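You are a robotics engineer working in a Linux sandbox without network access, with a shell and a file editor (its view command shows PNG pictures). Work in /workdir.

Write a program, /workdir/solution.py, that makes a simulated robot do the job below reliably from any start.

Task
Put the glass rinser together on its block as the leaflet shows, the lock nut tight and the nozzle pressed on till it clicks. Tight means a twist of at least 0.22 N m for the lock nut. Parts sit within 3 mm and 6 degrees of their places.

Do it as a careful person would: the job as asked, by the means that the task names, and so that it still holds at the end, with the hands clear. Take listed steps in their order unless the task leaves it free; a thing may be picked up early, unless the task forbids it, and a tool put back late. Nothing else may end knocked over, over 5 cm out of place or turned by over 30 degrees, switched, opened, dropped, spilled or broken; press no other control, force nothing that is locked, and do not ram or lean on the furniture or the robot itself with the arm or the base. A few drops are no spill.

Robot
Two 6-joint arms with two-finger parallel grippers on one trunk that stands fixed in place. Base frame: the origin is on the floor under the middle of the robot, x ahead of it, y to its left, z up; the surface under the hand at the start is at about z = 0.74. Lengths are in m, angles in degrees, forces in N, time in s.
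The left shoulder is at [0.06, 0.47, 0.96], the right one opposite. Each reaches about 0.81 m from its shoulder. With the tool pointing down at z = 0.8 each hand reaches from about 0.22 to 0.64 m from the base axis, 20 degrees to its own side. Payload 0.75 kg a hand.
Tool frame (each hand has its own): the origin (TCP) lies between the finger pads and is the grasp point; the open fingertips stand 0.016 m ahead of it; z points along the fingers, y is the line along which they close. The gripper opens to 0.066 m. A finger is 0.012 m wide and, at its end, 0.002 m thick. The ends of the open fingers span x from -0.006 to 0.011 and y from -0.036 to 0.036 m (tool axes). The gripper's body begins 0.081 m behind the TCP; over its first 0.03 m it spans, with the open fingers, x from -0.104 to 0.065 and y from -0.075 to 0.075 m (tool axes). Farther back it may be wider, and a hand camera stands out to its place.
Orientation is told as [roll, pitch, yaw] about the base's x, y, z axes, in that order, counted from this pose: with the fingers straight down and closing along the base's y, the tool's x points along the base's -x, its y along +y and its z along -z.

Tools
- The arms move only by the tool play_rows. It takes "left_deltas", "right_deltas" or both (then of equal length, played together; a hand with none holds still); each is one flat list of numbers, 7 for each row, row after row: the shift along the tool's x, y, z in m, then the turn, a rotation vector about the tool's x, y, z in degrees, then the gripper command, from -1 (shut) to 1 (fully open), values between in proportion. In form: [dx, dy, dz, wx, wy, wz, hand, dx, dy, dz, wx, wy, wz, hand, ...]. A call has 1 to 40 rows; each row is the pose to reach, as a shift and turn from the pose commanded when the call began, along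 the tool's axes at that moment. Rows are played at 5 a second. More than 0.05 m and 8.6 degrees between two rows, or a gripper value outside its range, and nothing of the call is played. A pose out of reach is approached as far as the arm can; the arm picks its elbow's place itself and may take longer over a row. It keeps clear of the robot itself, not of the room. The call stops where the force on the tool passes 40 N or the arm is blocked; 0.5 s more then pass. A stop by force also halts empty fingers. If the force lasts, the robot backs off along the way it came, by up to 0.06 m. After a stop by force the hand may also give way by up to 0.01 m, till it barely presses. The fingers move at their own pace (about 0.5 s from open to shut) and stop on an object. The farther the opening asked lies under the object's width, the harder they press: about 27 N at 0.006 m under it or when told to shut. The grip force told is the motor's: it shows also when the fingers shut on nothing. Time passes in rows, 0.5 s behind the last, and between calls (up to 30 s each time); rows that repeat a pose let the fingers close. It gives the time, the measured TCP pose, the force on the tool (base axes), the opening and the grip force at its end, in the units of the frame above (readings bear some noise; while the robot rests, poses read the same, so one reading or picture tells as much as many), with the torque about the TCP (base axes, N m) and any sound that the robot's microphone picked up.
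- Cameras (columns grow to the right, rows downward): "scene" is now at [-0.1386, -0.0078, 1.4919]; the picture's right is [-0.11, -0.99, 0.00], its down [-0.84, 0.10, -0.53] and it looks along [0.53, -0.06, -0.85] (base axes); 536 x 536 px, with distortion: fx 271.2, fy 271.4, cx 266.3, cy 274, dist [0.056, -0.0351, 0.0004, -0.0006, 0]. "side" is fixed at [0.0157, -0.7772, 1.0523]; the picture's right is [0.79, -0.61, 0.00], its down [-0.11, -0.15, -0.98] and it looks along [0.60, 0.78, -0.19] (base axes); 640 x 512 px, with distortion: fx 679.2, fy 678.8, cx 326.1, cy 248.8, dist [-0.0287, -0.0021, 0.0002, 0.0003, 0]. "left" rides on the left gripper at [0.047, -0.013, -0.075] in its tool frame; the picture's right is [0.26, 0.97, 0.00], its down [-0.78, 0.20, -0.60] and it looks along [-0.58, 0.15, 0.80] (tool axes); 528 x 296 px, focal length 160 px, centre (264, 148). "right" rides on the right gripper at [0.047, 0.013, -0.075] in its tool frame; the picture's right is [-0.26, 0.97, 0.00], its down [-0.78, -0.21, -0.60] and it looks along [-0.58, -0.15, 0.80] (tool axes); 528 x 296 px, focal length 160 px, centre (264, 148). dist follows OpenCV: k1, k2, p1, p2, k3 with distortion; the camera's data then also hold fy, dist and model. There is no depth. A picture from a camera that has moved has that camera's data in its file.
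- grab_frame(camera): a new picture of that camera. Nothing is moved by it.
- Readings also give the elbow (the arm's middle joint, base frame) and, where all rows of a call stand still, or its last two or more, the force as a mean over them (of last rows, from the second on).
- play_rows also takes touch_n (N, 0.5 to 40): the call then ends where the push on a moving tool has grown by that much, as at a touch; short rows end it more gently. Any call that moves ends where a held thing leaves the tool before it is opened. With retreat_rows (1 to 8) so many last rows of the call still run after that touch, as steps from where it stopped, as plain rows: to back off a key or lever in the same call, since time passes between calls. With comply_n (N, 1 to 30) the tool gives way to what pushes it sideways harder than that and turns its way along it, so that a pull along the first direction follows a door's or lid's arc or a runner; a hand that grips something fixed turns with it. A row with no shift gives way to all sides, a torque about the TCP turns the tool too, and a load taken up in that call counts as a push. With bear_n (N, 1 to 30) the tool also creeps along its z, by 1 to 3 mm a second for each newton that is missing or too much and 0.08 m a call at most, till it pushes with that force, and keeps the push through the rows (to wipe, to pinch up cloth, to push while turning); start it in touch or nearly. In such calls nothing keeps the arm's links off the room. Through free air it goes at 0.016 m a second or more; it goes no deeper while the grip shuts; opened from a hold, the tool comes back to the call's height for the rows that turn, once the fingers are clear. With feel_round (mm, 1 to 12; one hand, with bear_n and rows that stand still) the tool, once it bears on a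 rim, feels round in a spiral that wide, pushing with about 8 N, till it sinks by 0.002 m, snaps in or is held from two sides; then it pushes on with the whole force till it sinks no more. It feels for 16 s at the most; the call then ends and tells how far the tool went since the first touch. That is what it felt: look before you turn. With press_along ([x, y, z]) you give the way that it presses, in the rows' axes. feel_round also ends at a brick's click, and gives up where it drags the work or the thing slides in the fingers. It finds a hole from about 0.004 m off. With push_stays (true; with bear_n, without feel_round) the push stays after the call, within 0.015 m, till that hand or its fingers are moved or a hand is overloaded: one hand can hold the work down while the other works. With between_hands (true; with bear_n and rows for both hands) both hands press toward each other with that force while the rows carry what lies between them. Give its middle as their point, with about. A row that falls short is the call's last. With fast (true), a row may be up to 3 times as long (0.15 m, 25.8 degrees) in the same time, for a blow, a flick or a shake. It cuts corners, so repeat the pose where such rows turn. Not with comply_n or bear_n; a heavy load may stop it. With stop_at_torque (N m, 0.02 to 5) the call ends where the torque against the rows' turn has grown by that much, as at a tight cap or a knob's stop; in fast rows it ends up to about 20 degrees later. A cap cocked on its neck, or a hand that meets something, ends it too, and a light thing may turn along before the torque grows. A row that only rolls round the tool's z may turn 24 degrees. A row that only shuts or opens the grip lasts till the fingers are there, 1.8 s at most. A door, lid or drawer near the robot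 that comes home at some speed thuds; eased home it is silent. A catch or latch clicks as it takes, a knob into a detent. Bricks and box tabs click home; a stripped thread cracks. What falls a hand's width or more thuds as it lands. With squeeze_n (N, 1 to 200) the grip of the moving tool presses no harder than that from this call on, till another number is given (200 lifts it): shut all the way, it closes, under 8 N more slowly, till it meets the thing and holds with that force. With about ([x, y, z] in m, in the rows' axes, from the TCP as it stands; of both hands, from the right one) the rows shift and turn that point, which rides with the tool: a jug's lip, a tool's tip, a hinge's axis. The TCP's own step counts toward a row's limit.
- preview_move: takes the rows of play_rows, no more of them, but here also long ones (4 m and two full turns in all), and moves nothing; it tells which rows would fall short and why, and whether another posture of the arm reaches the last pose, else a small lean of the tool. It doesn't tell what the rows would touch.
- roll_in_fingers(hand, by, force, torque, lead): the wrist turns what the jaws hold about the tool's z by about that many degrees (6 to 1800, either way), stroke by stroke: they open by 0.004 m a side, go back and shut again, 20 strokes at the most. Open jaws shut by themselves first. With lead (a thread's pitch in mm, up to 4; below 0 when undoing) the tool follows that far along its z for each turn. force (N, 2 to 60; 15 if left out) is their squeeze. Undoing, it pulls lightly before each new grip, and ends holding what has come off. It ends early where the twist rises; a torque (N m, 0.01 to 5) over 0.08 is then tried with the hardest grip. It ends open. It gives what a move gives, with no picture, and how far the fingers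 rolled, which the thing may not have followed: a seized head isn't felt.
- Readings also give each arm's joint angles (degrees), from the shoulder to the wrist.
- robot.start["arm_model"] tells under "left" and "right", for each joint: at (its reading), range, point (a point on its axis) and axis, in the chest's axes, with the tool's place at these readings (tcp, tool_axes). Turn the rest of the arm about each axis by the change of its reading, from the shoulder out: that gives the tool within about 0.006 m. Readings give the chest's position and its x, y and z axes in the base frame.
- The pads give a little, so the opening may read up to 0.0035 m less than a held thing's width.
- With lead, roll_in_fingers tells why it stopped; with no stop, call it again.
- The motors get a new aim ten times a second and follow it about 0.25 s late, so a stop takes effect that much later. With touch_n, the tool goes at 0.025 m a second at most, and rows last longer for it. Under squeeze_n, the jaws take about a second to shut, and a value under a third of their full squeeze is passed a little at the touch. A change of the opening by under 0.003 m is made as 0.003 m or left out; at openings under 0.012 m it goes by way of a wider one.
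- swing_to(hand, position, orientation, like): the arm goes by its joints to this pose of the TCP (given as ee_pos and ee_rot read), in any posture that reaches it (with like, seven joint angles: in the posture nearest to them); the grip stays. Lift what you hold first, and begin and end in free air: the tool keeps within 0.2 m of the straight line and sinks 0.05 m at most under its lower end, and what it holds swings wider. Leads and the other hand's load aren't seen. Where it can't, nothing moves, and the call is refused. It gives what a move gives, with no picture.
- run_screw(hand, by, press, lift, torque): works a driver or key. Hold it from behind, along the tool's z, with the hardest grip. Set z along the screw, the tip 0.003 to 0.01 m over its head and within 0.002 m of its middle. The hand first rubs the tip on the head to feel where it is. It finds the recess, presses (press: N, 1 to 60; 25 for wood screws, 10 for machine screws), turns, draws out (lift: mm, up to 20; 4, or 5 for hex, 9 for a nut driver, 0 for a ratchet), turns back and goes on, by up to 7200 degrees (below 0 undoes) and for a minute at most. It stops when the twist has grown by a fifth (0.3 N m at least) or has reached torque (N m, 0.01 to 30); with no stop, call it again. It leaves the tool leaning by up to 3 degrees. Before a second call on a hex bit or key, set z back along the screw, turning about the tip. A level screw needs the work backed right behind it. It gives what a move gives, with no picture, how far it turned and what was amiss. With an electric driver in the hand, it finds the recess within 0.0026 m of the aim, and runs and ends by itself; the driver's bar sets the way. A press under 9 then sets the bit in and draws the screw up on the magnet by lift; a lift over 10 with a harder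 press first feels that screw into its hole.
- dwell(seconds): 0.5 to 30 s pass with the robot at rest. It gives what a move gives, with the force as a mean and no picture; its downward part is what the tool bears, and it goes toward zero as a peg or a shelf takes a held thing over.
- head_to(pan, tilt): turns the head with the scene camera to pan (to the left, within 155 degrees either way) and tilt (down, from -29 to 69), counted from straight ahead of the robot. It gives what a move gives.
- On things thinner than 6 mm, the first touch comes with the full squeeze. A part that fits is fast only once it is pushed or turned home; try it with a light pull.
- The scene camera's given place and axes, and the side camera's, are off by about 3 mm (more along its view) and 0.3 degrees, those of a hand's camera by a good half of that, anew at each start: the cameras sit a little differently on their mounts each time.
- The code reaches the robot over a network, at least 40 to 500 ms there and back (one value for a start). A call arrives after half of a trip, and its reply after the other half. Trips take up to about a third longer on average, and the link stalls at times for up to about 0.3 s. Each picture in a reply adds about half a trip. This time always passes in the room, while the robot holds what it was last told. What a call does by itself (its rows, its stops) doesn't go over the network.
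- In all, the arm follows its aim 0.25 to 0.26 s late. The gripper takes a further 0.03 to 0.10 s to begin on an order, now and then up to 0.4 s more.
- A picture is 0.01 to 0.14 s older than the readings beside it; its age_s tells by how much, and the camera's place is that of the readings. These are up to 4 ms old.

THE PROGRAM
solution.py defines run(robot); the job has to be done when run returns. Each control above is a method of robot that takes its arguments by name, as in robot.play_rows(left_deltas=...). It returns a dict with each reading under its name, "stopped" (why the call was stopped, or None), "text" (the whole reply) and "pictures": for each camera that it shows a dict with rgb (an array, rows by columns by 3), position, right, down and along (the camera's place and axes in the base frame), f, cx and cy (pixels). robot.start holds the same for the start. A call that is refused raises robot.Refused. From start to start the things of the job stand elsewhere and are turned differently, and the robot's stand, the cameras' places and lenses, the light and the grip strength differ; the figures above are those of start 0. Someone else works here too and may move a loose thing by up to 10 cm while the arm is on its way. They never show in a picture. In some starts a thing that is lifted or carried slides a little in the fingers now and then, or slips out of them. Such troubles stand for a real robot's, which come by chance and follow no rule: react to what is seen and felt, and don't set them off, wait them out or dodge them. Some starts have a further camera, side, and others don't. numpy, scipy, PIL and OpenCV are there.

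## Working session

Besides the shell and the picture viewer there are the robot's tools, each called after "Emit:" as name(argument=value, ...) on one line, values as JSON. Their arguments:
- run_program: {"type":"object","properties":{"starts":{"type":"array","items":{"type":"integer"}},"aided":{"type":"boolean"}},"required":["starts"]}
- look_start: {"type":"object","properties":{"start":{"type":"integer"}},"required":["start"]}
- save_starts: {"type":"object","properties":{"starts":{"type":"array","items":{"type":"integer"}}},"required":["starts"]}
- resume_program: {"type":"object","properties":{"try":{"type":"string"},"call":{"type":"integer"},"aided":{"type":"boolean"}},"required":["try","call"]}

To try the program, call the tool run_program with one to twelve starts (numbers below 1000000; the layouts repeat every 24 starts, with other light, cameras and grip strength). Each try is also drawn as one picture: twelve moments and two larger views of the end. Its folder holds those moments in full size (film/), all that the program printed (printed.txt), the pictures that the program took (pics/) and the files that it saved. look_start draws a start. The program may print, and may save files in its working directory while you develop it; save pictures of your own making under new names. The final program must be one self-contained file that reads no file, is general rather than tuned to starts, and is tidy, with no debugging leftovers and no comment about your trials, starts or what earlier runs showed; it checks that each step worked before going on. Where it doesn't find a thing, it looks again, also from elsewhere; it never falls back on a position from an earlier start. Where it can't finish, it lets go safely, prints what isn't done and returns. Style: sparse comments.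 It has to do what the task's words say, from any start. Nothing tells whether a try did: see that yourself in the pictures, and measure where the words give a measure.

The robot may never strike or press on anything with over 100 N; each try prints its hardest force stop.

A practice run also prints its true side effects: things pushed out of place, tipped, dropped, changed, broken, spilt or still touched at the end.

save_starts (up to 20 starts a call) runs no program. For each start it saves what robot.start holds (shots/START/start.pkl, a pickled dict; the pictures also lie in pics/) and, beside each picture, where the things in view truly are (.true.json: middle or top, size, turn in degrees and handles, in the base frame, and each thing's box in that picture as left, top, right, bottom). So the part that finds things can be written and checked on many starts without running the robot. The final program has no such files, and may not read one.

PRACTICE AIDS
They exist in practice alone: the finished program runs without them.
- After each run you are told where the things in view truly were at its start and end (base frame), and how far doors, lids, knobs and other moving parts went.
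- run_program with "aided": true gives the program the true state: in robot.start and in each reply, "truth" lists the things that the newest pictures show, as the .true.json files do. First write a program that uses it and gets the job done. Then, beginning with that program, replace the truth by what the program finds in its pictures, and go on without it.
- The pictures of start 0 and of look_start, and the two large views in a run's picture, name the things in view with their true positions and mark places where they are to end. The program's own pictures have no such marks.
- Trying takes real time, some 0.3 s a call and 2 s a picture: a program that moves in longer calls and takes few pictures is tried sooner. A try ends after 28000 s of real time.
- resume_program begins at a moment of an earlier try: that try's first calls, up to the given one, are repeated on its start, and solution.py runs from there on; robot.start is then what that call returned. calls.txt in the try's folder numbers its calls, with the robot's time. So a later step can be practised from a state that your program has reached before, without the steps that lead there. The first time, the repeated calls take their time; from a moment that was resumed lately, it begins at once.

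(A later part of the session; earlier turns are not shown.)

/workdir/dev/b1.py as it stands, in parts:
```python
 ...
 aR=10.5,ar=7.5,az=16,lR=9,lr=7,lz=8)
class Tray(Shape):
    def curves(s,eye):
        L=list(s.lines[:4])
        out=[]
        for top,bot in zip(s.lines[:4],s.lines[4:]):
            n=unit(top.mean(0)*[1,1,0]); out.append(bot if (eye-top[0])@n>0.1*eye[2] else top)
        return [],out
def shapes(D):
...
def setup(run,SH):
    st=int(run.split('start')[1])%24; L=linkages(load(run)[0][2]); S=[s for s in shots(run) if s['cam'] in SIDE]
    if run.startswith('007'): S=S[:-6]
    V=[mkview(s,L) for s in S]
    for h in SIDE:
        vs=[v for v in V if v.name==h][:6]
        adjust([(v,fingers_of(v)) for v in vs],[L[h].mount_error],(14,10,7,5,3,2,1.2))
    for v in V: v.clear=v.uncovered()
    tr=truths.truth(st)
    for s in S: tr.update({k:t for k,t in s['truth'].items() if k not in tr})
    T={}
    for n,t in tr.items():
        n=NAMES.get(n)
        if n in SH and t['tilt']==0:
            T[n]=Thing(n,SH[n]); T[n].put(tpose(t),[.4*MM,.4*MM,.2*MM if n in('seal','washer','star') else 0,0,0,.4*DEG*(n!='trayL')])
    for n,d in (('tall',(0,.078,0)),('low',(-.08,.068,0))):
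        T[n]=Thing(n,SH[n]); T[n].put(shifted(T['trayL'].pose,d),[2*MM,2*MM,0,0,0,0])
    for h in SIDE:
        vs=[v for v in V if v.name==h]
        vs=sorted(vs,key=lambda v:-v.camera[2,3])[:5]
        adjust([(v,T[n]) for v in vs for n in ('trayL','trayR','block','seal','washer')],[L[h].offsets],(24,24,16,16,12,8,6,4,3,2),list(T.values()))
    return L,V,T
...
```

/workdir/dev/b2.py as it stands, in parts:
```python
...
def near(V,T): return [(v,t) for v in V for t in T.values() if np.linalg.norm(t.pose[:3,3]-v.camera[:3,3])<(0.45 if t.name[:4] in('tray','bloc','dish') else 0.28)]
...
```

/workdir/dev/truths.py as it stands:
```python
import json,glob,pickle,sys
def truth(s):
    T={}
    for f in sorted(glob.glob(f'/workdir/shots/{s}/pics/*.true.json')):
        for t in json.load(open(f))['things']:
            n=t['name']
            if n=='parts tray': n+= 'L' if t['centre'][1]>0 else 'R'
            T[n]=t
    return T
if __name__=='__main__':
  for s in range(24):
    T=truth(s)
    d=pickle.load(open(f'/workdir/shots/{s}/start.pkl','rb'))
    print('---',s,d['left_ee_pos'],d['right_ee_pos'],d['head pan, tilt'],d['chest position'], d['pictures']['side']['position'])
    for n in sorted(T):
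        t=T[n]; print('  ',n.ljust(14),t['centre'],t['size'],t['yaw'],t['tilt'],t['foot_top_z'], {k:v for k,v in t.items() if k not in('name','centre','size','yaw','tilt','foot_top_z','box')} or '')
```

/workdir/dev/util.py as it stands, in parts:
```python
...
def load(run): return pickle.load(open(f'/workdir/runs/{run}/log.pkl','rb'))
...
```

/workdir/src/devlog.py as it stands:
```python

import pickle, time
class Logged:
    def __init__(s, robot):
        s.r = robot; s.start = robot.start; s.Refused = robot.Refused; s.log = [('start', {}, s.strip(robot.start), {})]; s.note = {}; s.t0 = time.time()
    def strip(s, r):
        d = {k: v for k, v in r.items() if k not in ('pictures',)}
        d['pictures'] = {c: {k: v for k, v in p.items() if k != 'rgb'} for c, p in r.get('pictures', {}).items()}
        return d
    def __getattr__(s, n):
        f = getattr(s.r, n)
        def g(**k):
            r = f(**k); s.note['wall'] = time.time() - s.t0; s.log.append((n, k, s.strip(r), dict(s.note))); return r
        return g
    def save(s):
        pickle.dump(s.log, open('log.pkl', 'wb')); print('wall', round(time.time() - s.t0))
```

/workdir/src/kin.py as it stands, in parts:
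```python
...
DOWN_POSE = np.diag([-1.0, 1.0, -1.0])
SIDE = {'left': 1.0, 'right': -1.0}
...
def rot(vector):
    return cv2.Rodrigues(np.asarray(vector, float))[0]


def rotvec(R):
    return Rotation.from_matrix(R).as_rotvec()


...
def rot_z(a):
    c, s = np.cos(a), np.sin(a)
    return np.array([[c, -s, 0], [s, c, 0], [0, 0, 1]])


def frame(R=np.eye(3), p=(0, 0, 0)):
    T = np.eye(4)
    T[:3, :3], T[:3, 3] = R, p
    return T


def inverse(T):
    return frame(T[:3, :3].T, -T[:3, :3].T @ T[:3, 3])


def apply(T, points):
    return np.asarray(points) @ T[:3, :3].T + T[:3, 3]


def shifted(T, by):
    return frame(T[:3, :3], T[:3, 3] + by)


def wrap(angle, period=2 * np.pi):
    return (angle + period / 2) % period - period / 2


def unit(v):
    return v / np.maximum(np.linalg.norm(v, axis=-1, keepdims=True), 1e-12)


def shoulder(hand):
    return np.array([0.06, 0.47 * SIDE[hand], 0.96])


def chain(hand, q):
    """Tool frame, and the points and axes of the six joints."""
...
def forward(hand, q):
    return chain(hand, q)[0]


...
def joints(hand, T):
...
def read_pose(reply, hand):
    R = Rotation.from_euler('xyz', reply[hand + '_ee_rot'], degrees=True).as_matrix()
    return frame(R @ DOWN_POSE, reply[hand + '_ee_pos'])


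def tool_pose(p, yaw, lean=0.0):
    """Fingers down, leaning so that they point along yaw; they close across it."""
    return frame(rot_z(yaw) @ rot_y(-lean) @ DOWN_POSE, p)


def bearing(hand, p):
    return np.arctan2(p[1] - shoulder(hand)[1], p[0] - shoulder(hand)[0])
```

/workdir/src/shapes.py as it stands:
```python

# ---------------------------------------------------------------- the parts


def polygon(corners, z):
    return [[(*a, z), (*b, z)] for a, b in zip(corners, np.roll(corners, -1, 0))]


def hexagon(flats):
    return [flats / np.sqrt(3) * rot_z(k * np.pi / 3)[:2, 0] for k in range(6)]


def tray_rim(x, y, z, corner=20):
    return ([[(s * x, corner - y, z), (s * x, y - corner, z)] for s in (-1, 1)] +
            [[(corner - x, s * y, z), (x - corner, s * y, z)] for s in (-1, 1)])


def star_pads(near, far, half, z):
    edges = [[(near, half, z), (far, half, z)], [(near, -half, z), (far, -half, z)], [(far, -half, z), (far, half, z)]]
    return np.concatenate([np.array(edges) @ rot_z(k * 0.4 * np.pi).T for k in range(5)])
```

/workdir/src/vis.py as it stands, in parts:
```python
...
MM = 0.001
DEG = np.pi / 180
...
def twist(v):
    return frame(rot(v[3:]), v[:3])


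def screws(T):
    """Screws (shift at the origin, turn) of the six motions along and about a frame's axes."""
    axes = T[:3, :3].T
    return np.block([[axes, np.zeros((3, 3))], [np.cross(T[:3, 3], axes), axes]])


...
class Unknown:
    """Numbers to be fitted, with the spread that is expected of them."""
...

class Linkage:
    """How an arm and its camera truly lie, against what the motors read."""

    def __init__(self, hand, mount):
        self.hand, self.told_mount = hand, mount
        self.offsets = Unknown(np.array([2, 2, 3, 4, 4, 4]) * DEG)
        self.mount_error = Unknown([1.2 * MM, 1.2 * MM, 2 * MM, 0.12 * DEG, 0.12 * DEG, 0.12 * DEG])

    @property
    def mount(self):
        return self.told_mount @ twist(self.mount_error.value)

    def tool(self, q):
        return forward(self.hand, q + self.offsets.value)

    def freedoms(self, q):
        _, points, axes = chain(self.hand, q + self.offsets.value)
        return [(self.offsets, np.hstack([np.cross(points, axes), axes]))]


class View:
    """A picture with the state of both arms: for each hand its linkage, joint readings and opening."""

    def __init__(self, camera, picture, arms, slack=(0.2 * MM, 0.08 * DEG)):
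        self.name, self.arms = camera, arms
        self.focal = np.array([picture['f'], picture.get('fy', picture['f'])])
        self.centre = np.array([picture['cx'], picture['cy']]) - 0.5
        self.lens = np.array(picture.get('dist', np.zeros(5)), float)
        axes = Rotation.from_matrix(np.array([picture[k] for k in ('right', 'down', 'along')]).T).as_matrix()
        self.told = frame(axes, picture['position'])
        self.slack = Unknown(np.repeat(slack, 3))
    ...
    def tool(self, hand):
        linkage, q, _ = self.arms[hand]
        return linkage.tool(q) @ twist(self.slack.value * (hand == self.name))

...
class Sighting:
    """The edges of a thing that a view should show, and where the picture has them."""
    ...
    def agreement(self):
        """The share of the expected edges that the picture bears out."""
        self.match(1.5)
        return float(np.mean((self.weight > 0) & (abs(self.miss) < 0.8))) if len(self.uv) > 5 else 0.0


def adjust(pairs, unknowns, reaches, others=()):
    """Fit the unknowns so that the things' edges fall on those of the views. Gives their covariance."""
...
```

View /workdir/dev/m.png

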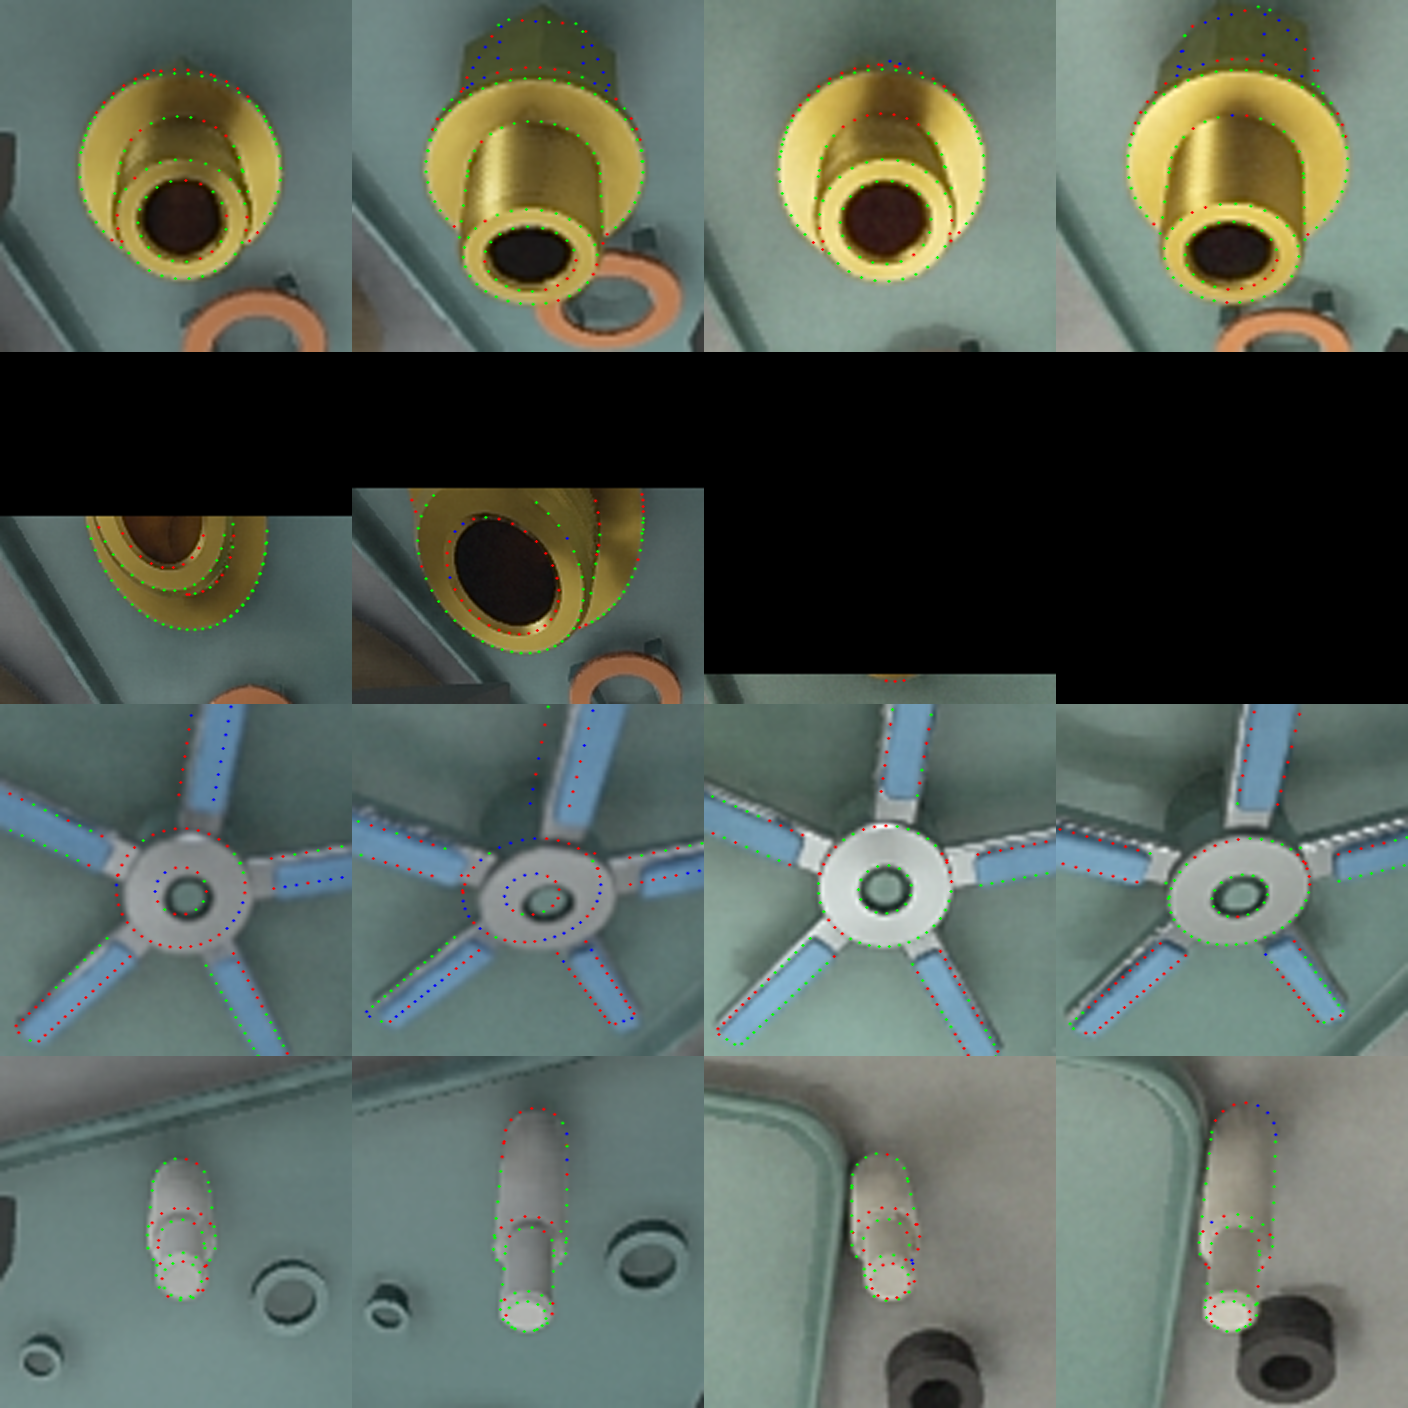

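```bash
cd /workdir/dev; sed -i 's|rot_z(k \* np.pi / 3)|rot_z((k + 0.5) * np.pi / 3)|' ../src/shapes.py; cat > b3.py <<'EOF'
from core import *
D,R=pickle.load(open('/workdir/dev/b2.pkl','rb'))
for r in ('007_start1','005_start0'):
    V,off,T,sl=R[r]; prev=None
    for v,s in zip(V,sl):
        h=v[0]
        if h!='left' or h not in v[3]: continue
        q=v[1]; qt=joints(h,v[2]); qc=joints(h,v[3][h])
        p=v[2][:3,3]-forward(h,q+off[h][0])[:3,3]; p=rot_z(-q[0])@p
        print(str(v[3].get('tag'))[-6:].ljust(6),np.degrees(q).round(0),'cmd-read',np.degrees(wrap(qc-q)).round(1),'res',np.degrees(wrap(qt-q-off[h][0])).round(2),(p*1e3).round(1))
EOF
python b3.py
```

```text
None   [-25.  12. 100.  -0.  68.  -0.] cmd-read [ 0.2 -0.2 -0.3  0.   0.2  0.4] res [ 0.35  0.4  -0.22 -0.43  0.13  0.35] [ 0.4  1.  -1.8]
e body [-34.  40.  77.  -0.  64.  -0.] cmd-read [-0.2 -0.3 -0.3  0.1  0.1  0.3] res [ 0.1   0.37 -0.59  0.02  0.62  0.19] [ 0.3  1.  -0.4]
e body [-37.  44.  71.  -0.  67.  47.] cmd-read [-0.4 -0.4 -1.3  0.   0.3  0.2] res [ 0.08  0.53 -0.92  0.1   0.83  0.12] [ 0.9  1.1 -0.4]
e body [-35.  28. 102.  -0.  27.   1.] cmd-read [ 0.2 -1.9  0.   0.5 -0.4 -0.7] res [0.14 0.06 0.05 0.15 0.22 0.09] [-1.2  1.5 -1. ]
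e ball [-21.  53.  56.  -0.  71.   0.] cmd-read [ 0.  -0.4 -0.7  0.1  0.3 -0.2] res [-0.07  0.66 -1.43 -0.03  0.99 -0.03] [ 2.  -0.7  0.7]
e ball [-23.  59.  46.   0.  77.  47.] cmd-read [-0.2 -0.4 -1.4 -0.1  0.4  0.3] res [-0.08  0.59 -1.32  0.06  0.57 -0.17] [ 2.5 -0.6  0.8]
e ball [-21.  39.  88.  -0.  31.   1.] cmd-read [ 0.2 -2.  -0.1  0.3 -0.3 -0.7] res [-0.05  0.13 -0.4   0.24  0.44 -0.32] [0.7 0.1 0.4]
spring [-5. 41. 79.  0. 60.  0.] cmd-read [ 0.2 -0.6  0.  -0.1 -0.1 -0. ] res [-0.22 -0.72  1.9   0.01 -2.63 -0.69] [-0.4 -2.2 -2.4]
spring [-8. 45. 73. -0. 63. 47.] cmd-read [-0.2 -0.6 -0.9  0.  -0.   0.3] res [-0.24  0.26 -0.9   0.05  0.94 -0.16] [ 1.3 -2.   1.9]
spring [ -5.  30. 104.  -1.  23.   2.] cmd-read [ 0.1 -1.8  0.   1.3 -0.3 -1.7] res [ 0.15 -0.23 -0.47 -0.47  1.47  0.86] [-0.9  0.8  2.5]
lunger [-24.  22. 107.  -0.  51.   0.] cmd-read [-0.3 -0.4  0.   0.1 -0.2 -0.2] res [-0.04  0.12  0.02  0.1   0.13 -0.15] [-0.9  0.1 -0.9]
lunger [-27.  25. 103.  -0.  53.  47.] cmd-read [-0.3 -0.4 -1.   0.   0.   0. ] res [ 0.02  0.08 -0.03  0.1   0.22 -0.09] [-0.7  0.4 -0.4]
lunger [-25.  12. 127.  -0.  17.   1.] cmd-read [ 0.1 -1.4  0.1  0.4 -0.3 -0.7] res [ 0.05  0.04  0.22  0.43  0.   -0.34] [-1.6  0.8 -1.3]
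r seal [-24.  45.  71.  -0.  64.  -0.] cmd-read [ 0.3 -0.4 -0.1  0.  -0.1  0.1] res [-0.    0.47 -0.97 -0.05  0.86  0.05] [ 1.2 -0.1  0.3]
r seal [-26.  49.  64.  -0.  68.  47.] cmd-read [-0.2 -0.6 -0.9  0.   0.   0.5] res [-0.04  0.58 -1.17  0.12  0.84 -0.03] [1.8 0.1 0.2]
r seal [-24.  33.  98.  -0.  26.   0.] cmd-read [ 0.2 -1.8 -0.2  0.2 -0.2 -0.3] res [-0.03  0.08 -0.21  0.26  0.42 -0.23] [-0.2  0.3 -0.2]
washer [-31.  53.  56.  -0.  71.  -0.] cmd-read [-0.  -0.3 -0.5  0.   0.2  0.2] res [ 0.07  0.86 -1.62  0.01  1.06  0.1 ] [ 2.1  0.8 -0.3]
washer [-33.  59.  45.  -0.  77.  47.] cmd-read [-0.2 -0.7 -0.9  0.   0.   0.4] res [ 0.09  1.56 -3.08  0.04  1.92  0.3 ] [ 3.   1.1 -0.1]
washer [-32.  39.  88.  -1.  31.   1.] cmd-read [ 0.2 -2.1 -0.   0.5 -0.5 -1.1] res [ 0.08  0.17 -0.3   0.2   0.41 -0.15] [ 0.1  1.3 -0.4]
ck nut [-14.  48.  67.  -0.  66.   0.] cmd-read [ 0.1 -0.6 -0.1  0.1 -0.  -0.2] res [-0.18  0.36 -0.95 -0.01  0.73 -0.06] [ 1.7 -1.7  1.2]
ck nut [-16.  52.  59.  -0.  71.  47.] cmd-read [-0.2 -0.7 -0.7  0.  -0.2  0.5] res [-0.2   0.42 -1.    0.15  0.53 -0.13] [ 2.2 -1.4  0.9]
ck nut [-14.  35.  95.  -1.  27.   1.] cmd-read [ 0.2 -1.9 -0.1  0.6 -0.1 -1. ] res [-0.08  0.06 -0.27 -0.01  0.4   0.03] [ 0.3 -0.7  0.4]
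r boot [-13.  18. 122.   0.  41.   0.] cmd-read [ 0.2 -0.3 -0.  -0.   0.1 -0.1] res [-0.22 -0.11  0.22  0.1   0.01 -0.3 ] [-1.4 -1.  -0.1]
r boot [-16.  21. 118.   0.  43.  46.] cmd-read [-0.2 -0.3 -0.8 -0.  -0.   0.4] res [-0.11 -0.01 -0.    0.07  0.29 -0.13] [-1.  -0.4  0.1]
r boot [-12.   9. 140.  -2.   7.   2.] cmd-read [-0.  -1.2  0.1  1.5 -0.4 -1.7] res [-0.28  0.01  0.18  3.    0.01 -3.32] [-1.3 -0.1 -0.8]
None   [-25.  13. 100.   0.  68.  -0.] cmd-read [ 0.1 -1.4 -0.2 -0.1  0.   0.3] res [ 0.29  0.05  0.02 -0.2  -0.21  0.18] [ 0.6  1.4 -0.4]
None   [-25.  13. 100.   0.  68.  -0.] cmd-read [ 0.1 -1.3 -0.3 -0.1  0.   0.3] res [ 0.26  0.06  0.02 -0.19 -0.22  0.13] [ 0.7  1.3 -0.5]
None   [-25.  13. 100.   0.  68.  -0.] cmd-read [ 0.1 -1.3 -0.4 -0.1  0.   0.3] res [ 0.17  0.09  0.   -0.09 -0.21 -0.03] [ 0.7  0.9 -0.6]
None   [-25.  13. 100.   0.  68.  -0.] cmd-read [ 0.1 -1.3 -0.4 -0.1  0.   0.3] res [ 0.18  0.08 -0.06 -0.1  -0.1  -0.07] [ 0.6  0.9 -0.3]
None   [-25.  13. 100.   0.  68.  -0.] cmd-read [ 0.1 -1.2 -0.4 -0.1  0.   0.3] res [ 0.65  0.04 -0.07 -0.61  0.02  0.6 ] [0.5 2.5 0.2]
None   [-29.  29.  88.   0.  57.  -0.] cmd-read [-0.1 -0.3 -1.3 -0.1  0.1  0.1] res [ 0.42 -0.32  0.54 -0.46 -0.42  0.71] [-1.1  2.3  0.2]
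None   [-33.  50.  47.  -0.  85.  46.] cmd-read [-0.2 -0.6 -0.9  0.  -0.1  0.2] res [ 0.31 -0.55  1.11 -0.34 -0.68  0.55] [-1.3  1.9 -0.2]
None   [-36.  51.  44.  -0.  81.   0.] cmd-read [-0.3 -0.8 -1.1  0.  -0.  -0.2] res [ 0.31 -0.59  1.18 -0.4  -0.69  0.56] [-1.4  1.8 -0.1]
None   [-41.  39.  68.   0.  60.  44.] cmd-read [-0.2 -1.9 -0.6 -0.   0.2  0.5] res [-1.23  1.08 -1.81  1.59  0.81 -2.39] [ 4.2 -7.4 -1.2]
None   [-29.  38.  66.   0.  77.   1.] cmd-read [ 0.1 -0.9 -1.1 -0.   0.  -0.6] res [ 0.38 -0.31  0.6  -0.38 -0.48  0.65] [-0.7  2.1 -0.1]
None   [-30.  42.  64.   0.  76.  48.] cmd-read [-0.1 -0.7 -0.9 -0.2 -0.   0.4] res [ 0.35 -0.4   0.75 -0.32 -0.56  0.55] [-1.   2.2  0. ]
None   [-45.  32.  81.  -0.  49.   1.] cmd-read [-0.2 -1.9 -0.2  0.3 -0.1 -0.6] res [-0.45  0.39 -1.26  0.1   1.53 -0.09] [ 1.1 -4.3  2.1]
None   [-41.  30.  79.   0.  74. -12.] cmd-read [ 0.1 -1.6 -1.2 -0.   0.2 -0.1] res [ 0.16 -0.38  0.71 -0.07 -0.53  0.37] [-1.4  1.1 -0.3]
None   [-38.  50.  43.   0.  85.  -0.] cmd-read [ 0.2 -0.6 -1.2 -0.   0.   0.3] res [ 0.33 -0.35  0.69 -0.39 -0.32  0.52] [-1.   1.9 -0. ]
None   [-38.  51.  45.  -0.  79. -79.] cmd-read [-0.3 -0.7 -0.3  0.1 -0.5 -0.3] res [-1.15 -0.35  0.37  0.99  0.   -1.16] [-1.1 -8.3  1.3]
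None   [-36.  50.  45.  -0.  89.  -1.] cmd-read [ 0.3 -2.4 -0.5  0.  -0.2  0.6] res [ 0.26 -0.41  0.78 -0.25 -0.49  0.48] [-0.8  1.7  0. ]
None   [-45.  45.  59.   0.  78.  42.] cmd-read [ 0.  -2.  -0.3 -0.   0.2  0.4] res [ 0.16 -0.61  1.25 -0.14 -0.86  0.13] [-1.9  1.1 -0.5]
```

```bash
cd /workdir/dev; python - <<'EOF'
s=open('b1.py').read()
a=s.index('D=dict('); b=s.index('class Tray')
s=s[:a]+'''D=dict(tx=132.6,ty=122.6,tz=11.6,tb=0.1,tbz=0.4,bR=59.7,bh=39,bz=2,baf=30,fR=20,fz0=26.4,fz1=29.5,tR=12.4,tc=47.5,tRt=11.35,bore=7.8,haf=28,ball=5.8,pR=6.9,pz=36,sR=4.5,sz=52.7,sRt=3.5,
 seR=24.8,ser=13,seh=4,wR=19.8,wr=12.85,wh=3,nR=18.65,nr=12.66,nh=12,oR=13.4,orr=7.2,oh=16,dR=63.6,dr=60.8,dh=20,df=4,dhole=13,dRb=63.6,hR=11.8,hr=4.8,hz=8,p0=16,p1=47.5,pw=3,pzz=7,zR=8.4,zc=14.5,
 aR=10.1,ar=7.4,az=15.5,lR=9,lr=7,lz=8)
'''+s[b:]
s=s.replace("(0,.078,0)","(0,.08,0)").replace("(-.08,.068,0)","(-.08,.07,0)")
open('b1.py','w').write(s)
EOF
cat > b4.py <<'EOF'
from b2 import *
from multiprocessing import Pool
def one(r):
    cv2.setNumThreads(1)
    L,V,T=setup(r,shapes(D)); O=list(T.values())
    if r in('007_start5','007_start10'): T.pop('nut')
    for v in V: v.slack=Unknown([2*MM]*3+[.7*DEG]*3)
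    adjust(near(V,T),[L[h].offsets for h in SIDE],(16,12,8,8,6,4),O)
    adjust(near(V,T),[L[h].offsets for h in SIDE]+[v.slack for v in V],(8,6,5,4,3,3),O)
    adjust(near(V,T),[L[h].offsets for h in SIDE]+[v.slack for v in V]+[t.motion for t in T.values()],(3,2,2,1.5,1.5,1.2),O)
    out=[]
    for v in V:
        cov=adjust(near([v],T),[v.slack],(1.2,),O); S=[Sighting(a,b,O) for a,b in near([v],T)]; S=[s for s in S if len(s.uv)>5]
        ag=sum(s.agreement()*len(s.uv) for s in S)/max(1,sum(len(s.uv) for s in S))
        out.append(dict(h=v.name,q=v.arms[v.name][1],T=v.tool(v.name),cmd=v.s['note'].get(v.name),cov=cov,ag=ag))
    return r,out
if __name__=='__main__':
    runs=['007_start%d'%i for i in (1,4,6,20,7,5,10,14)]+['005_start%d'%i for i in (0,1,2,4)]
    pickle.dump(dict(Pool(2).map(one,runs,1)),open('b4.pkl','wb'))
EOF
export OMP_NUM_THREADS=1 OPENBLAS_NUM_THREADS=1; time python b4.py
cat > b5.py <<'EOF'
from core import *
R=pickle.load(open('b4.pkl','rb'))
G=dict(off=[.05]*6,gain=[.01]*6,base=[.004]*3,tilt=[.005]*2,link=[.002]*3,lash=[.002]*6,flex=[.005]*3,tool=[.001]*3+[.005]*2)
def model(v,P):
    h,q=v['h'],v['q']; z=lambda k:P.get(k,np.zeros(len(G[k])))
    e=np.degrees(wrap(joints(h,v['cmd'])-q))+[0,1.1,.65,0,0,0]; 
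    T0,pts,ax=chain(h,q); rad=lambda p:np.hypot(*(p-pts[0])[:2]); tipr=rad(pts[3]+.1*T0[:3,2])
    g=np.array([(tipr+.6*rad(pts[2]))/.6,(tipr-rad(pts[2]))/.3,(tipr-rad(pts[3]))/.1])
    qq=q+z('off')+z('gain')*(q-np.radians([-30*SIDE[h],35,80,0,60,0]))+z('lash')*np.tanh(e/.2); qq[[1,2,4]]+=z('flex')*g
    T,pts,ax=chain(h,qq); T=shifted(T,z('link')@np.array([unit(pts[2]-pts[0]),ax[3],ax[5]]))
    B=frame(p=shoulder(h)); return B@twist(np.r_[z('base'),z('tilt'),0])@inverse(B)@T@twist(np.r_[z('tool'),0])
def fit(V,keys):
    sp=np.concatenate([G[k] for k in keys]); split=lambda x:dict(zip(keys,np.split(x*sp,np.cumsum([len(G[k]) for k in keys])[:-1])))
    W=[np.linalg.cholesky(np.linalg.inv(4*v['cov']+np.diag([1e-4]*3+[6e-4]*3)**2)).T for v in V]
    def raw(x):
        P=split(x); Ds=[inverse(model(v,P))@v['T'] for v in V]; return np.array([np.r_[d[:3,3],cv2.Rodrigues(d[:3,:3])[0][:,0]] for d in Ds])
    res=lambda x:np.einsum('nij,nj->ni',W,raw(x)); x=np.zeros(len(sp)); w=np.ones(len(V))
    for it in range(7):
        r=res(x)
        if it<3: J=np.array([(res(x+e*1e-3)-r)/1e-3 for e in np.eye(len(x))])
        if it>1: w=1/(1+(r**2).sum(1)/15)
        x-=np.linalg.solve(np.einsum('ani,bni,n->ab',J,J,w)+np.eye(len(x)),np.einsum('ani,ni,n->a',J,r,w)+x)
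    return (15*np.log(1+(res(x)**2).sum(1)/15)).sum()+x@x,split(x),raw(x)
if __name__=='__main__':
  M=[[]]+[[k] for k in list(G)[1:]]+[list(G)[1:]]
  print(M)
  for r in R:
    for h in SIDE:
        V=[v for v in R[r] if v['h']==h and v['ag']>.6]
        if len(V)>5: print(r,h,len(V),[round(fit(V,['off']+m)[0]) for m in M])
EOF
python b5.py
```

```text
[[], ['gain'], ['base'], ['tilt'], ['link'], ['lash'], ['flex'], ['tool'], ['gain', 'base', 'tilt', 'link', 'lash', 'flex', 'tool']]
007_start1 left 24 [944, 598, 376, 860, 645, 889, 827, 799, 159]
007_start1 right 10 [276, 244, 226, 261, 257, 267, 274, 249, 154]
007_start4 left 25 [594, 392, 267, 531, 420, 578, 511, 523, 218]
007_start4 right 9 [138, 106, 112, 124, 110, 119, 123, 101, 56]
007_start6 left 25 [522, 424, 344, 479, 473, 483, 498, 467, 236]
007_start6 right 10 [203, 175, 151, 189, 173, 189, 178, 167, 91]
007_start20 left 25 [532, 460, 357, 480, 472, 504, 495, 461, 248]
007_start20 right 10 [375, 286, 208, 361, 270, 350, 324, 349, 158]
007_start7 left 25 [401, 270, 263, 345, 332, 392, 350, 350, 169]
007_start7 right 10 [201, 173, 167, 192, 174, 197, 173, 173, 120]
007_start5 left 25 [570, 303, 293, 482, 349, 528, 484, 475, 139]
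007_start5 right 10 [235, 211, 220, 218, 226, 225, 227, 225, 183]
007_start10 left 25 [671, 336, 154, 576, 407, 655, 545, 585, 103]
007_start10 right 9 [173, 145, 144, 164, 149, 160, 157, 158, 113]
007_start14 left 25 [484, 332, 201, 444, 313, 440, 392, 402, 129]
007_start14 right 10 [145, 125, 118, 136, 126, 134, 134, 128, 80]
005_start0 left 17 [304, 118, 112, 269, 140, 268, 223, 208, 53]
005_start0 right 17 [165, 142, 144, 151, 142, 153, 145, 148, 78]
005_start1 left 17 [412, 161, 102, 383, 204, 308, 281, 326, 46]
005_start1 right 17 [210, 185, 160, 196, 190, 199, 196, 170, 67]
005_start2 left 17 [117, 102, 100, 105, 108, 110, 111, 105, 55]
005_start2 right 17 [185, 146, 158, 169, 157, 162, 177, 156, 100]
005_start4 left 17 [155, 93, 78, 123, 125, 129, 131, 131, 44]
005_start4 right 15 [193, 174, 173, 188, 172, 189, 190, 181, 146]
real	1m50.080s
user	3m33.361s
sys	0m0.416s
```

```bash
cd /workdir/dev; export OMP_NUM_THREADS=1 OPENBLAS_NUM_THREADS=1; cat > b6.py <<'EOF'
from b5 import *
G['base']=[.008]*3
M=[[]]+[[k] for k in list(G)[1:] if k!='base']
print(M)
for r in R:
    for h in ['left']:
        V=[v for v in R[r] if v['h']==h and v['ag']>.6]
        c,P,raw=fit(V,['off','base','tool'])
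        print(r,[round(fit(V,['off','base']+m)[0]) for m in M],np.degrees(P['off']).round(1),(P['base']*1e3).round(1),(P['tool']*1e3).round(1),(np.median(abs(raw),0)*1480).round(2))
EOF
python b6.py
```

```text
[[], ['gain'], ['tilt'], ['link'], ['lash'], ['flex'], ['tool']]
007_start1 [374, 370, 180, 371, 356, 371, 340] [-1.3  0.   0.4  3.7  1.2 -0.8] [ 6.6 -0.8  0.7] [-0.   0.1  0.2 -2.9  2.3] [0.21 0.33 0.56 2.93 2.82 1.92]
007_start4 [266, 247, 255, 248, 255, 247, 244] [ 0.7 -0.   0.  -2.4 -0.7 -0.2] [-2.2  2.2  0.2] [ 0.1  0.  -0.8  0.7 -0.6] [0.22 0.3  0.24 1.89 1.98 1.76]
007_start6 [344, 330, 257, 334, 333, 342, 322] [-1.   0.1 -0.3  2.9 -0.2 -2.6] [-2.2 -0.9 -0.9] [-0.1 -0.   0.1 -2.3  1.8] [0.34 0.23 0.6  2.87 3.62 2.03]
007_start20 [357, 310, 346, 310, 314, 325, 283] [ 0.8  0.  -0.2 -2.3  1.  -2.7] [ 2.4  1.8 -0.7] [ 0.5  0.1 -1.2  0.7  1.6] [0.27 0.09 0.26 2.23 1.66 2.04]
007_start7 [262, 228, 234, 220, 250, 247, 230] [ 0.6  0.  -0.1 -1.9 -0.   1.2] [-0.9  1.5  0.1] [ 0.1  0.2 -0.6  1.9  1.5] [0.27 0.28 0.39 1.37 2.3  1.12]
007_start5 [292, 254, 236, 237, 264, 253, 238] [-0.7  0.3 -0.5  2.   1.7  1.5] [ 3.1 -0.3 -1.3] [ 0.1 -0.  -1.7  0.2  1.2] [0.25 0.18 0.48 2.79 1.93 1.95]
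007_start10 [153, 143, 144, 146, 151, 146, 143] [-0.1  0.1 -0.1  0.2  1.5  0.5] [4.6 0.3 0. ] [ 0.1  0.2 -0.1  0.6  1. ] [0.15 0.19 0.2  1.66 0.87 1.02]
007_start14 [201, 197, 147, 199, 188, 196, 175] [ 1.1 -0.1  0.1 -3.6 -0.5 -1.8] [-1.4  2.8  0.5] [ 0.2  0.1  0.1  1.8 -1.1] [0.22 0.12 0.2  3.04 2.35 1.35]
005_start0 [110, 83, 95, 80, 105, 98, 88] [ 1.7  0.1  0.  -5.1 -0.3  0.3] [-0.   4.   1.8] [ 0.3 -0.3 -1.3 -0.9 -0.2] [0.37 0.45 0.4  1.95 1.58 1.31]
005_start1 [99, 91, 76, 91, 80, 94, 81] [-1.4  0.   0.2  3.8  1.4 -0.9] [ 7.2 -0.4 -1. ] [ 0.2 -0.  -1.1  0.   1.4] [0.23 0.15 0.36 1.61 1.49 0.7 ]
005_start2 [99, 85, 73, 87, 93, 87, 93] [ 0.3  0.1 -0.2 -1.2  0.3 -1.7] [0.3 1.7 0.9] [-0.   0.1 -0.7  0.6  1.5] [0.39 0.36 0.3  2.53 1.9  1.28]
005_start4 [77, 71, 60, 71, 70, 74, 70] [ 0.7  0.   0.1 -2.4 -0.7 -0.2] [-1.6  2.4  1.3] [ 0.1  0.3 -0.5  1.7  0.3] [0.29 0.35 0.35 2.06 2.03 1.03]
```

```bash
cd /workdir/dev; cat > b7.py <<'EOF'
from core import *
rows=[]
for f in sorted(glob.glob('/workdir/runs/00[57]*')):
    run=os.path.basename(f); log=load(run); prev={}
    for n,k,r,note in log:
        for h in SIDE:
            if n=='play_rows' and h+'_deltas' in k and h in prev:
                T=note[h]; qc=joints(h,T); q=joints(h,read_pose(r,h)); Dl=inverse(T)@prev[h]; Tb=T@twist(np.r_[Dl[:3,3],rotvec(Dl[:3,:3])]*.15)
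                d=wrap(qc-joints(h,Tb)); d=np.sign(d)*(abs(d)>np.radians(.5))
                if q[4]>.3 and q[2]>.6 and not r['stopped']: rows.append((run,h,q,np.degrees(wrap(qc-q)),d,r[h+'_contact_force'],r[h+'_moment']))
        prev={h:note[h] for h in SIDE if h in note}
def lever(h,q):
    T,pts,ax=chain(h,q); P=[pts[2],pts[3],pts[3]+.1*T[:3,2]]
    return np.array([[np.cross(ax[j],p-pts[j])[2]*(j<=(1,2,5)[i]) for i,p in enumerate(P)] for j in range(6)])
Lv=np.array([lever(r[1],r[2]) for r in rows]); lag=np.array([r[3] for r in rows]); d=np.array([r[4] for r in rows]); key=np.array([r[0]+r[1] for r in rows])
for j in range(6):
    m=d[:,j]!=0; l=Lv[m,j,2]; A=np.c_[np.ones(m.sum()),l,Lv[m,j,0],d[m,j],d[m,j]*abs(l)]
    c=np.linalg.lstsq(A,lag[m,j],rcond=1e-2)[0]; e=lag[m,j]-A@c
    print(j,m.sum(),c.round(2),e.std().round(3),'fric per arm',np.array([(e*d[m,j])[key[m]==k].mean() for k in sorted(set(key[m]))]).round(2)[:14])
# stiffness: torque from force reading vs lag
for j in range(6):
    tau=[]
    for r in rows:
        T,pts,ax=chain(r[1],r[2]); tau.append(ax[j]@(np.cross(T[:3,3]-pts[j],r[5])+r[6]))
    A=np.c_[np.radians(lag[:,j]),Lv[:,j],np.ones(len(rows))]; c=np.linalg.lstsq(A,tau,rcond=1e-6)[0]; print(j,c.round(2),(tau-A@c).std().round(3),np.std(tau).round(3))
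EOF
python b7.py
```

```text
0 168 [-0.04  0.    0.    0.16  0.  ] 0.15 fric per arm [-0.03  0.14  0.06 -0.04  0.14  0.07  0.05  0.05  0.07  0.08 -0.04 -0.05  0.01 -0.08]
1 500 [-0.08  1.65  1.22  0.24  1.05] 0.216 fric per arm [-0.1  -0.03  0.    0.03 -0.02 -0.03 -0.07 -0.03  0.04  0.    0.04  0.01  0.02 -0.09]
2 361 [-0.13  1.66  0.    0.27  0.99] 0.4 fric per arm [-0.12 -0.12 -0.04  0.03 -0.08 -0.11 -0.15 -0.15  0.07  0.02  0.23  0.03  0.11 -0.18]
3 150 [0.14 0.   0.   0.21 0.  ] 0.326 fric per arm [-0.14 -0.12 -0.12 -0.14 -0.05 -0.11 -0.06 -0.15  0.15  0.02  0.13  0.01  0.1   0.19]
4 507 [0.06 2.99 0.   0.14 1.59] 0.291 fric per arm [-0.17 -0.05 -0.04  0.03 -0.02  0.01 -0.1  -0.06  0.06 -0.06  0.02 -0.03  0.06 -0.03]
5 274 [-0.1   0.    0.    0.46  0.  ] 0.316 fric per arm [-0.08  0.05 -0.19 -0.13  0.02 -0.1   0.   -0.04  0.24 -0.15  0.08 -0.15  0.13 -0.02]
0 [-20.39   0.     0.     0.     0.01] 0.249 0.263
1 [-30.54   2.65  -3.23   0.6   -0.91] 0.755 0.839
2 [-96.86  -0.   -11.54   8.21  -1.6 ] 0.86 1.344
3 [-2.2   0.    0.    2.91  0.01] 0.107 0.107
4 [42.78 -0.    0.    7.04  0.2 ] 0.846 0.898
5 [-4.48  0.    0.    0.   -0.  ] 0.041 0.053
```

```bash
cd /workdir/src; python - <<'EOF'
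s=open('vis.py').read()
a=s.index('class Linkage'); b=s.index('class View')
s=s[:a]+'''class Linkage:
    """How an arm and its camera truly lie, against what the motors read."""

    def __init__(self, hand, mount):
        self.hand, self.told_mount, self.foot = hand, mount, frame(p=shoulder(hand))
        self.offsets = Unknown(np.array([1.5, 0.3, 0.4, 3.5, 2, 3.5]) * DEG)
        self.foot_error = Unknown([5 * MM, 5 * MM, 2 * MM, 0.3 * DEG, 0.3 * DEG, 0])
        self.mount_error = Unknown([1.2 * MM, 1.2 * MM, 2 * MM, 0.12 * DEG, 0.12 * DEG, 0.12 * DEG])

    @property
    def mount(self):
        return self.told_mount @ twist(self.mount_error.value)

    @property
    def base(self):
        return self.foot @ twist(self.foot_error.value) @ inverse(self.foot)

    def tool(self, q):
        return self.base @ forward(self.hand, q + self.offsets.value)

    def readings(self, tool):
        return joints(self.hand, inverse(self.base) @ tool) - self.offsets.value

    def freedoms(self, q):
        _, points, axes = chain(self.hand, q + self.offsets.value)
        return [(self.foot_error, screws(self.foot)),
                (self.offsets, np.hstack([np.cross(apply(self.base, points), axes), axes]))]


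'''+s[b:]
open('vis.py','w').write(s)
EOF
cat > arm.py <<'EOF'

# ---------------------------------------------------------------- arms
SAG = np.array([0, 2.3, 2.1, 3, 3, 0]) * DEG
FRICTION = np.array([0.25, 0.2, 0.25, 0.12, 0.18, 0.35]) * DEG
LOAD_FRICTION = np.array([0, 1.0, 0.8, 0, 1.0, 0]) * DEG
OPEN = 0.066


class Arm:
    """Brings a soft arm to true poses, by aiming ahead of its sag and friction."""

    def __init__(self, robot, hand):
        self.robot, self.hand, self.reply = robot, hand, robot.start
        picture = robot.start['pictures'][hand]
        axes = Rotation.from_matrix(np.array([picture[k] for k in ('right', 'down', 'along')]).T).as_matrix()
        self.linkage = Linkage(hand, inverse(read_pose(robot.start, hand)) @ frame(axes, picture['position']))
        self.aim, self.opening = self.q, OPEN
        self.trim, self.way = np.zeros((2, 6)), np.zeros(6)

    @property
    def q(self):
        return joints(self.hand, read_pose(self.reply, self.hand))

    @property
    def pose(self):
        return self.linkage.tool(self.q)

    @property
    def width(self):
        return self.reply[self.hand + '_grip_width']

    def lead(self, q, way):
        """How far the aim has to lie ahead of joints that are to turn this way."""
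        tool, points, axes = chain(self.hand, q)
        lever = np.cross(axes, points[3] + 0.1 * tool[:3, 2] - points)[:, 2]
        trim = self.trim.mean(0) + way * (self.trim[1] - self.trim[0]) / 2
        return SAG * lever + way * (FRICTION + LOAD_FRICTION * abs(lever)) + trim

    def play(self, aims, **options):
        back, rows = inverse(forward(self.hand, self.aim)), []
        for aim in aims:
            step = back @ forward(self.hand, aim)
            rows += [*step[:3, 3], *np.degrees(rotvec(step[:3, :3])), 2 * self.opening / OPEN - 1]
        self.reply = self.robot.play_rows(**{self.hand + '_deltas': [float(v) for v in rows]}, **options)
        self.aim = aims[-1]
        return self.reply

    def follow(self, path, rest=1, **options):
        start = last = self.q
        aim, way, aims = self.aim, np.zeros(6), []
        for q in path:
            turning = abs(q - last) > 0.008 * DEG
            way, last = np.where(turning, np.sign(q - last), way), np.where(turning, q, last)
            aim = np.where(way != 0, q + self.lead(q, way), aim)
            aims.append(aim)
        self.robot.note.update(goal=path[-1], way=way, aim=aim, hand=self.hand)
        self.play(aims + aims[-1:] * rest, **options)
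        short = np.clip(path[-1] - self.q, -0.5 * DEG, 0.5 * DEG) * (way != 0)
        for j in np.flatnonzero(way):
            self.trim[int(way[j] > 0), j] += short[j]
        self.way = np.where(way != 0, way, self.way)
        return self.reply

    def move(self, goal, speed=0.2, **options):
        start = self.pose
        turn, shift = rotvec(goal[:3, :3] @ start[:3, :3].T), goal[:3, 3] - start[:3, 3]
        count = int(np.ceil(1.5 * max(np.linalg.norm(shift) / (0.2 * speed), np.linalg.norm(turn) / (7 * DEG), 1)))
        t = np.arange(1, count + 1) / count
        poses = [frame(rot(turn * s) @ start[:3, :3], start[:3, 3] + shift * s) for s in 3 * t ** 2 - 2 * t ** 3]
        self.trim *= 0.5
        trim = self.trim.copy()
        self.follow([self.linkage.readings(T) for T in poses], **options)
        self.trim = trim

    def swing(self, goal):
        q = self.linkage.readings(goal)
        self.aim = q + self.lead(q, np.zeros(6))
        T = forward(self.hand, self.aim)
        angles = Rotation.from_matrix(T[:3, :3] @ DOWN_POSE).as_euler('xyz', degrees=True)
        self.reply = self.robot.swing_to(hand=self.hand, position=T[:3, 3].tolist(), orientation=angles.tolist())

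    def reach_with(self, point, target):
        """Readings that bring a point of the tool to the target while the wrist stays as it is."""
        q = self.q
        for _ in range(4):
            here = apply(self.linkage.tool(q), point)
            _, points, axes = chain(self.hand, q + self.linkage.offsets.value)
            q[:3] += np.linalg.solve(np.cross(axes[:3], here - points[:3]).T, target - here)
        return q

    def nudge(self, point, target, rows=2, **options):
        here = apply(self.pose, point)
        return self.follow([self.reach_with(point, here + (target - here) * (i + 1) / rows) for i in range(rows)], **options)
EOF
cat > exp4.py <<'EOF'

def run(robot):
    robot = Logged(robot)
    try: go(robot)
    finally: robot.save()
def go(robot):
    rng=np.random.default_rng(int(abs(robot.start['left_ee_pos'][0])*1e4))
    for h in SIDE:
        a=Arm(robot,h)
        def goal(p,lean,dy): return tool_pose(p,bearing(h,p),lean*DEG)@frame(rot_z(dy*DEG))
        a.swing(goal([.4,.3*SIDE[h],.95],0,0))
        for k in range(6):
            p=np.array([rng.uniform(.3,.4),SIDE[h]*rng.uniform(.1,.2),.86]); T=goal(p,rng.choice([0,0,20]),rng.uniform(-40,40))
            robot.note.update(k=k,step=-1,target=p+[0,0,.012])
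            a.move(shifted(T,[0,0,.06])); a.move(shifted(T,[0,0,.012]),speed=.08)
            for i,z in enumerate((9,6,4,4,4,4,0,-6)):
                robot.note.update(step=i,target=p+[0,0,z*MM]); a.nudge(np.zeros(3),p+[0,0,z*MM],rows=2 if z>0 else 4)
        a.swing(goal([.3,.4*SIDE[h],.95],0,0))
EOF
cat kin.py vis.py arm.py devlog.py exp4.py > ../solution.py
```

```text
(no output)
```

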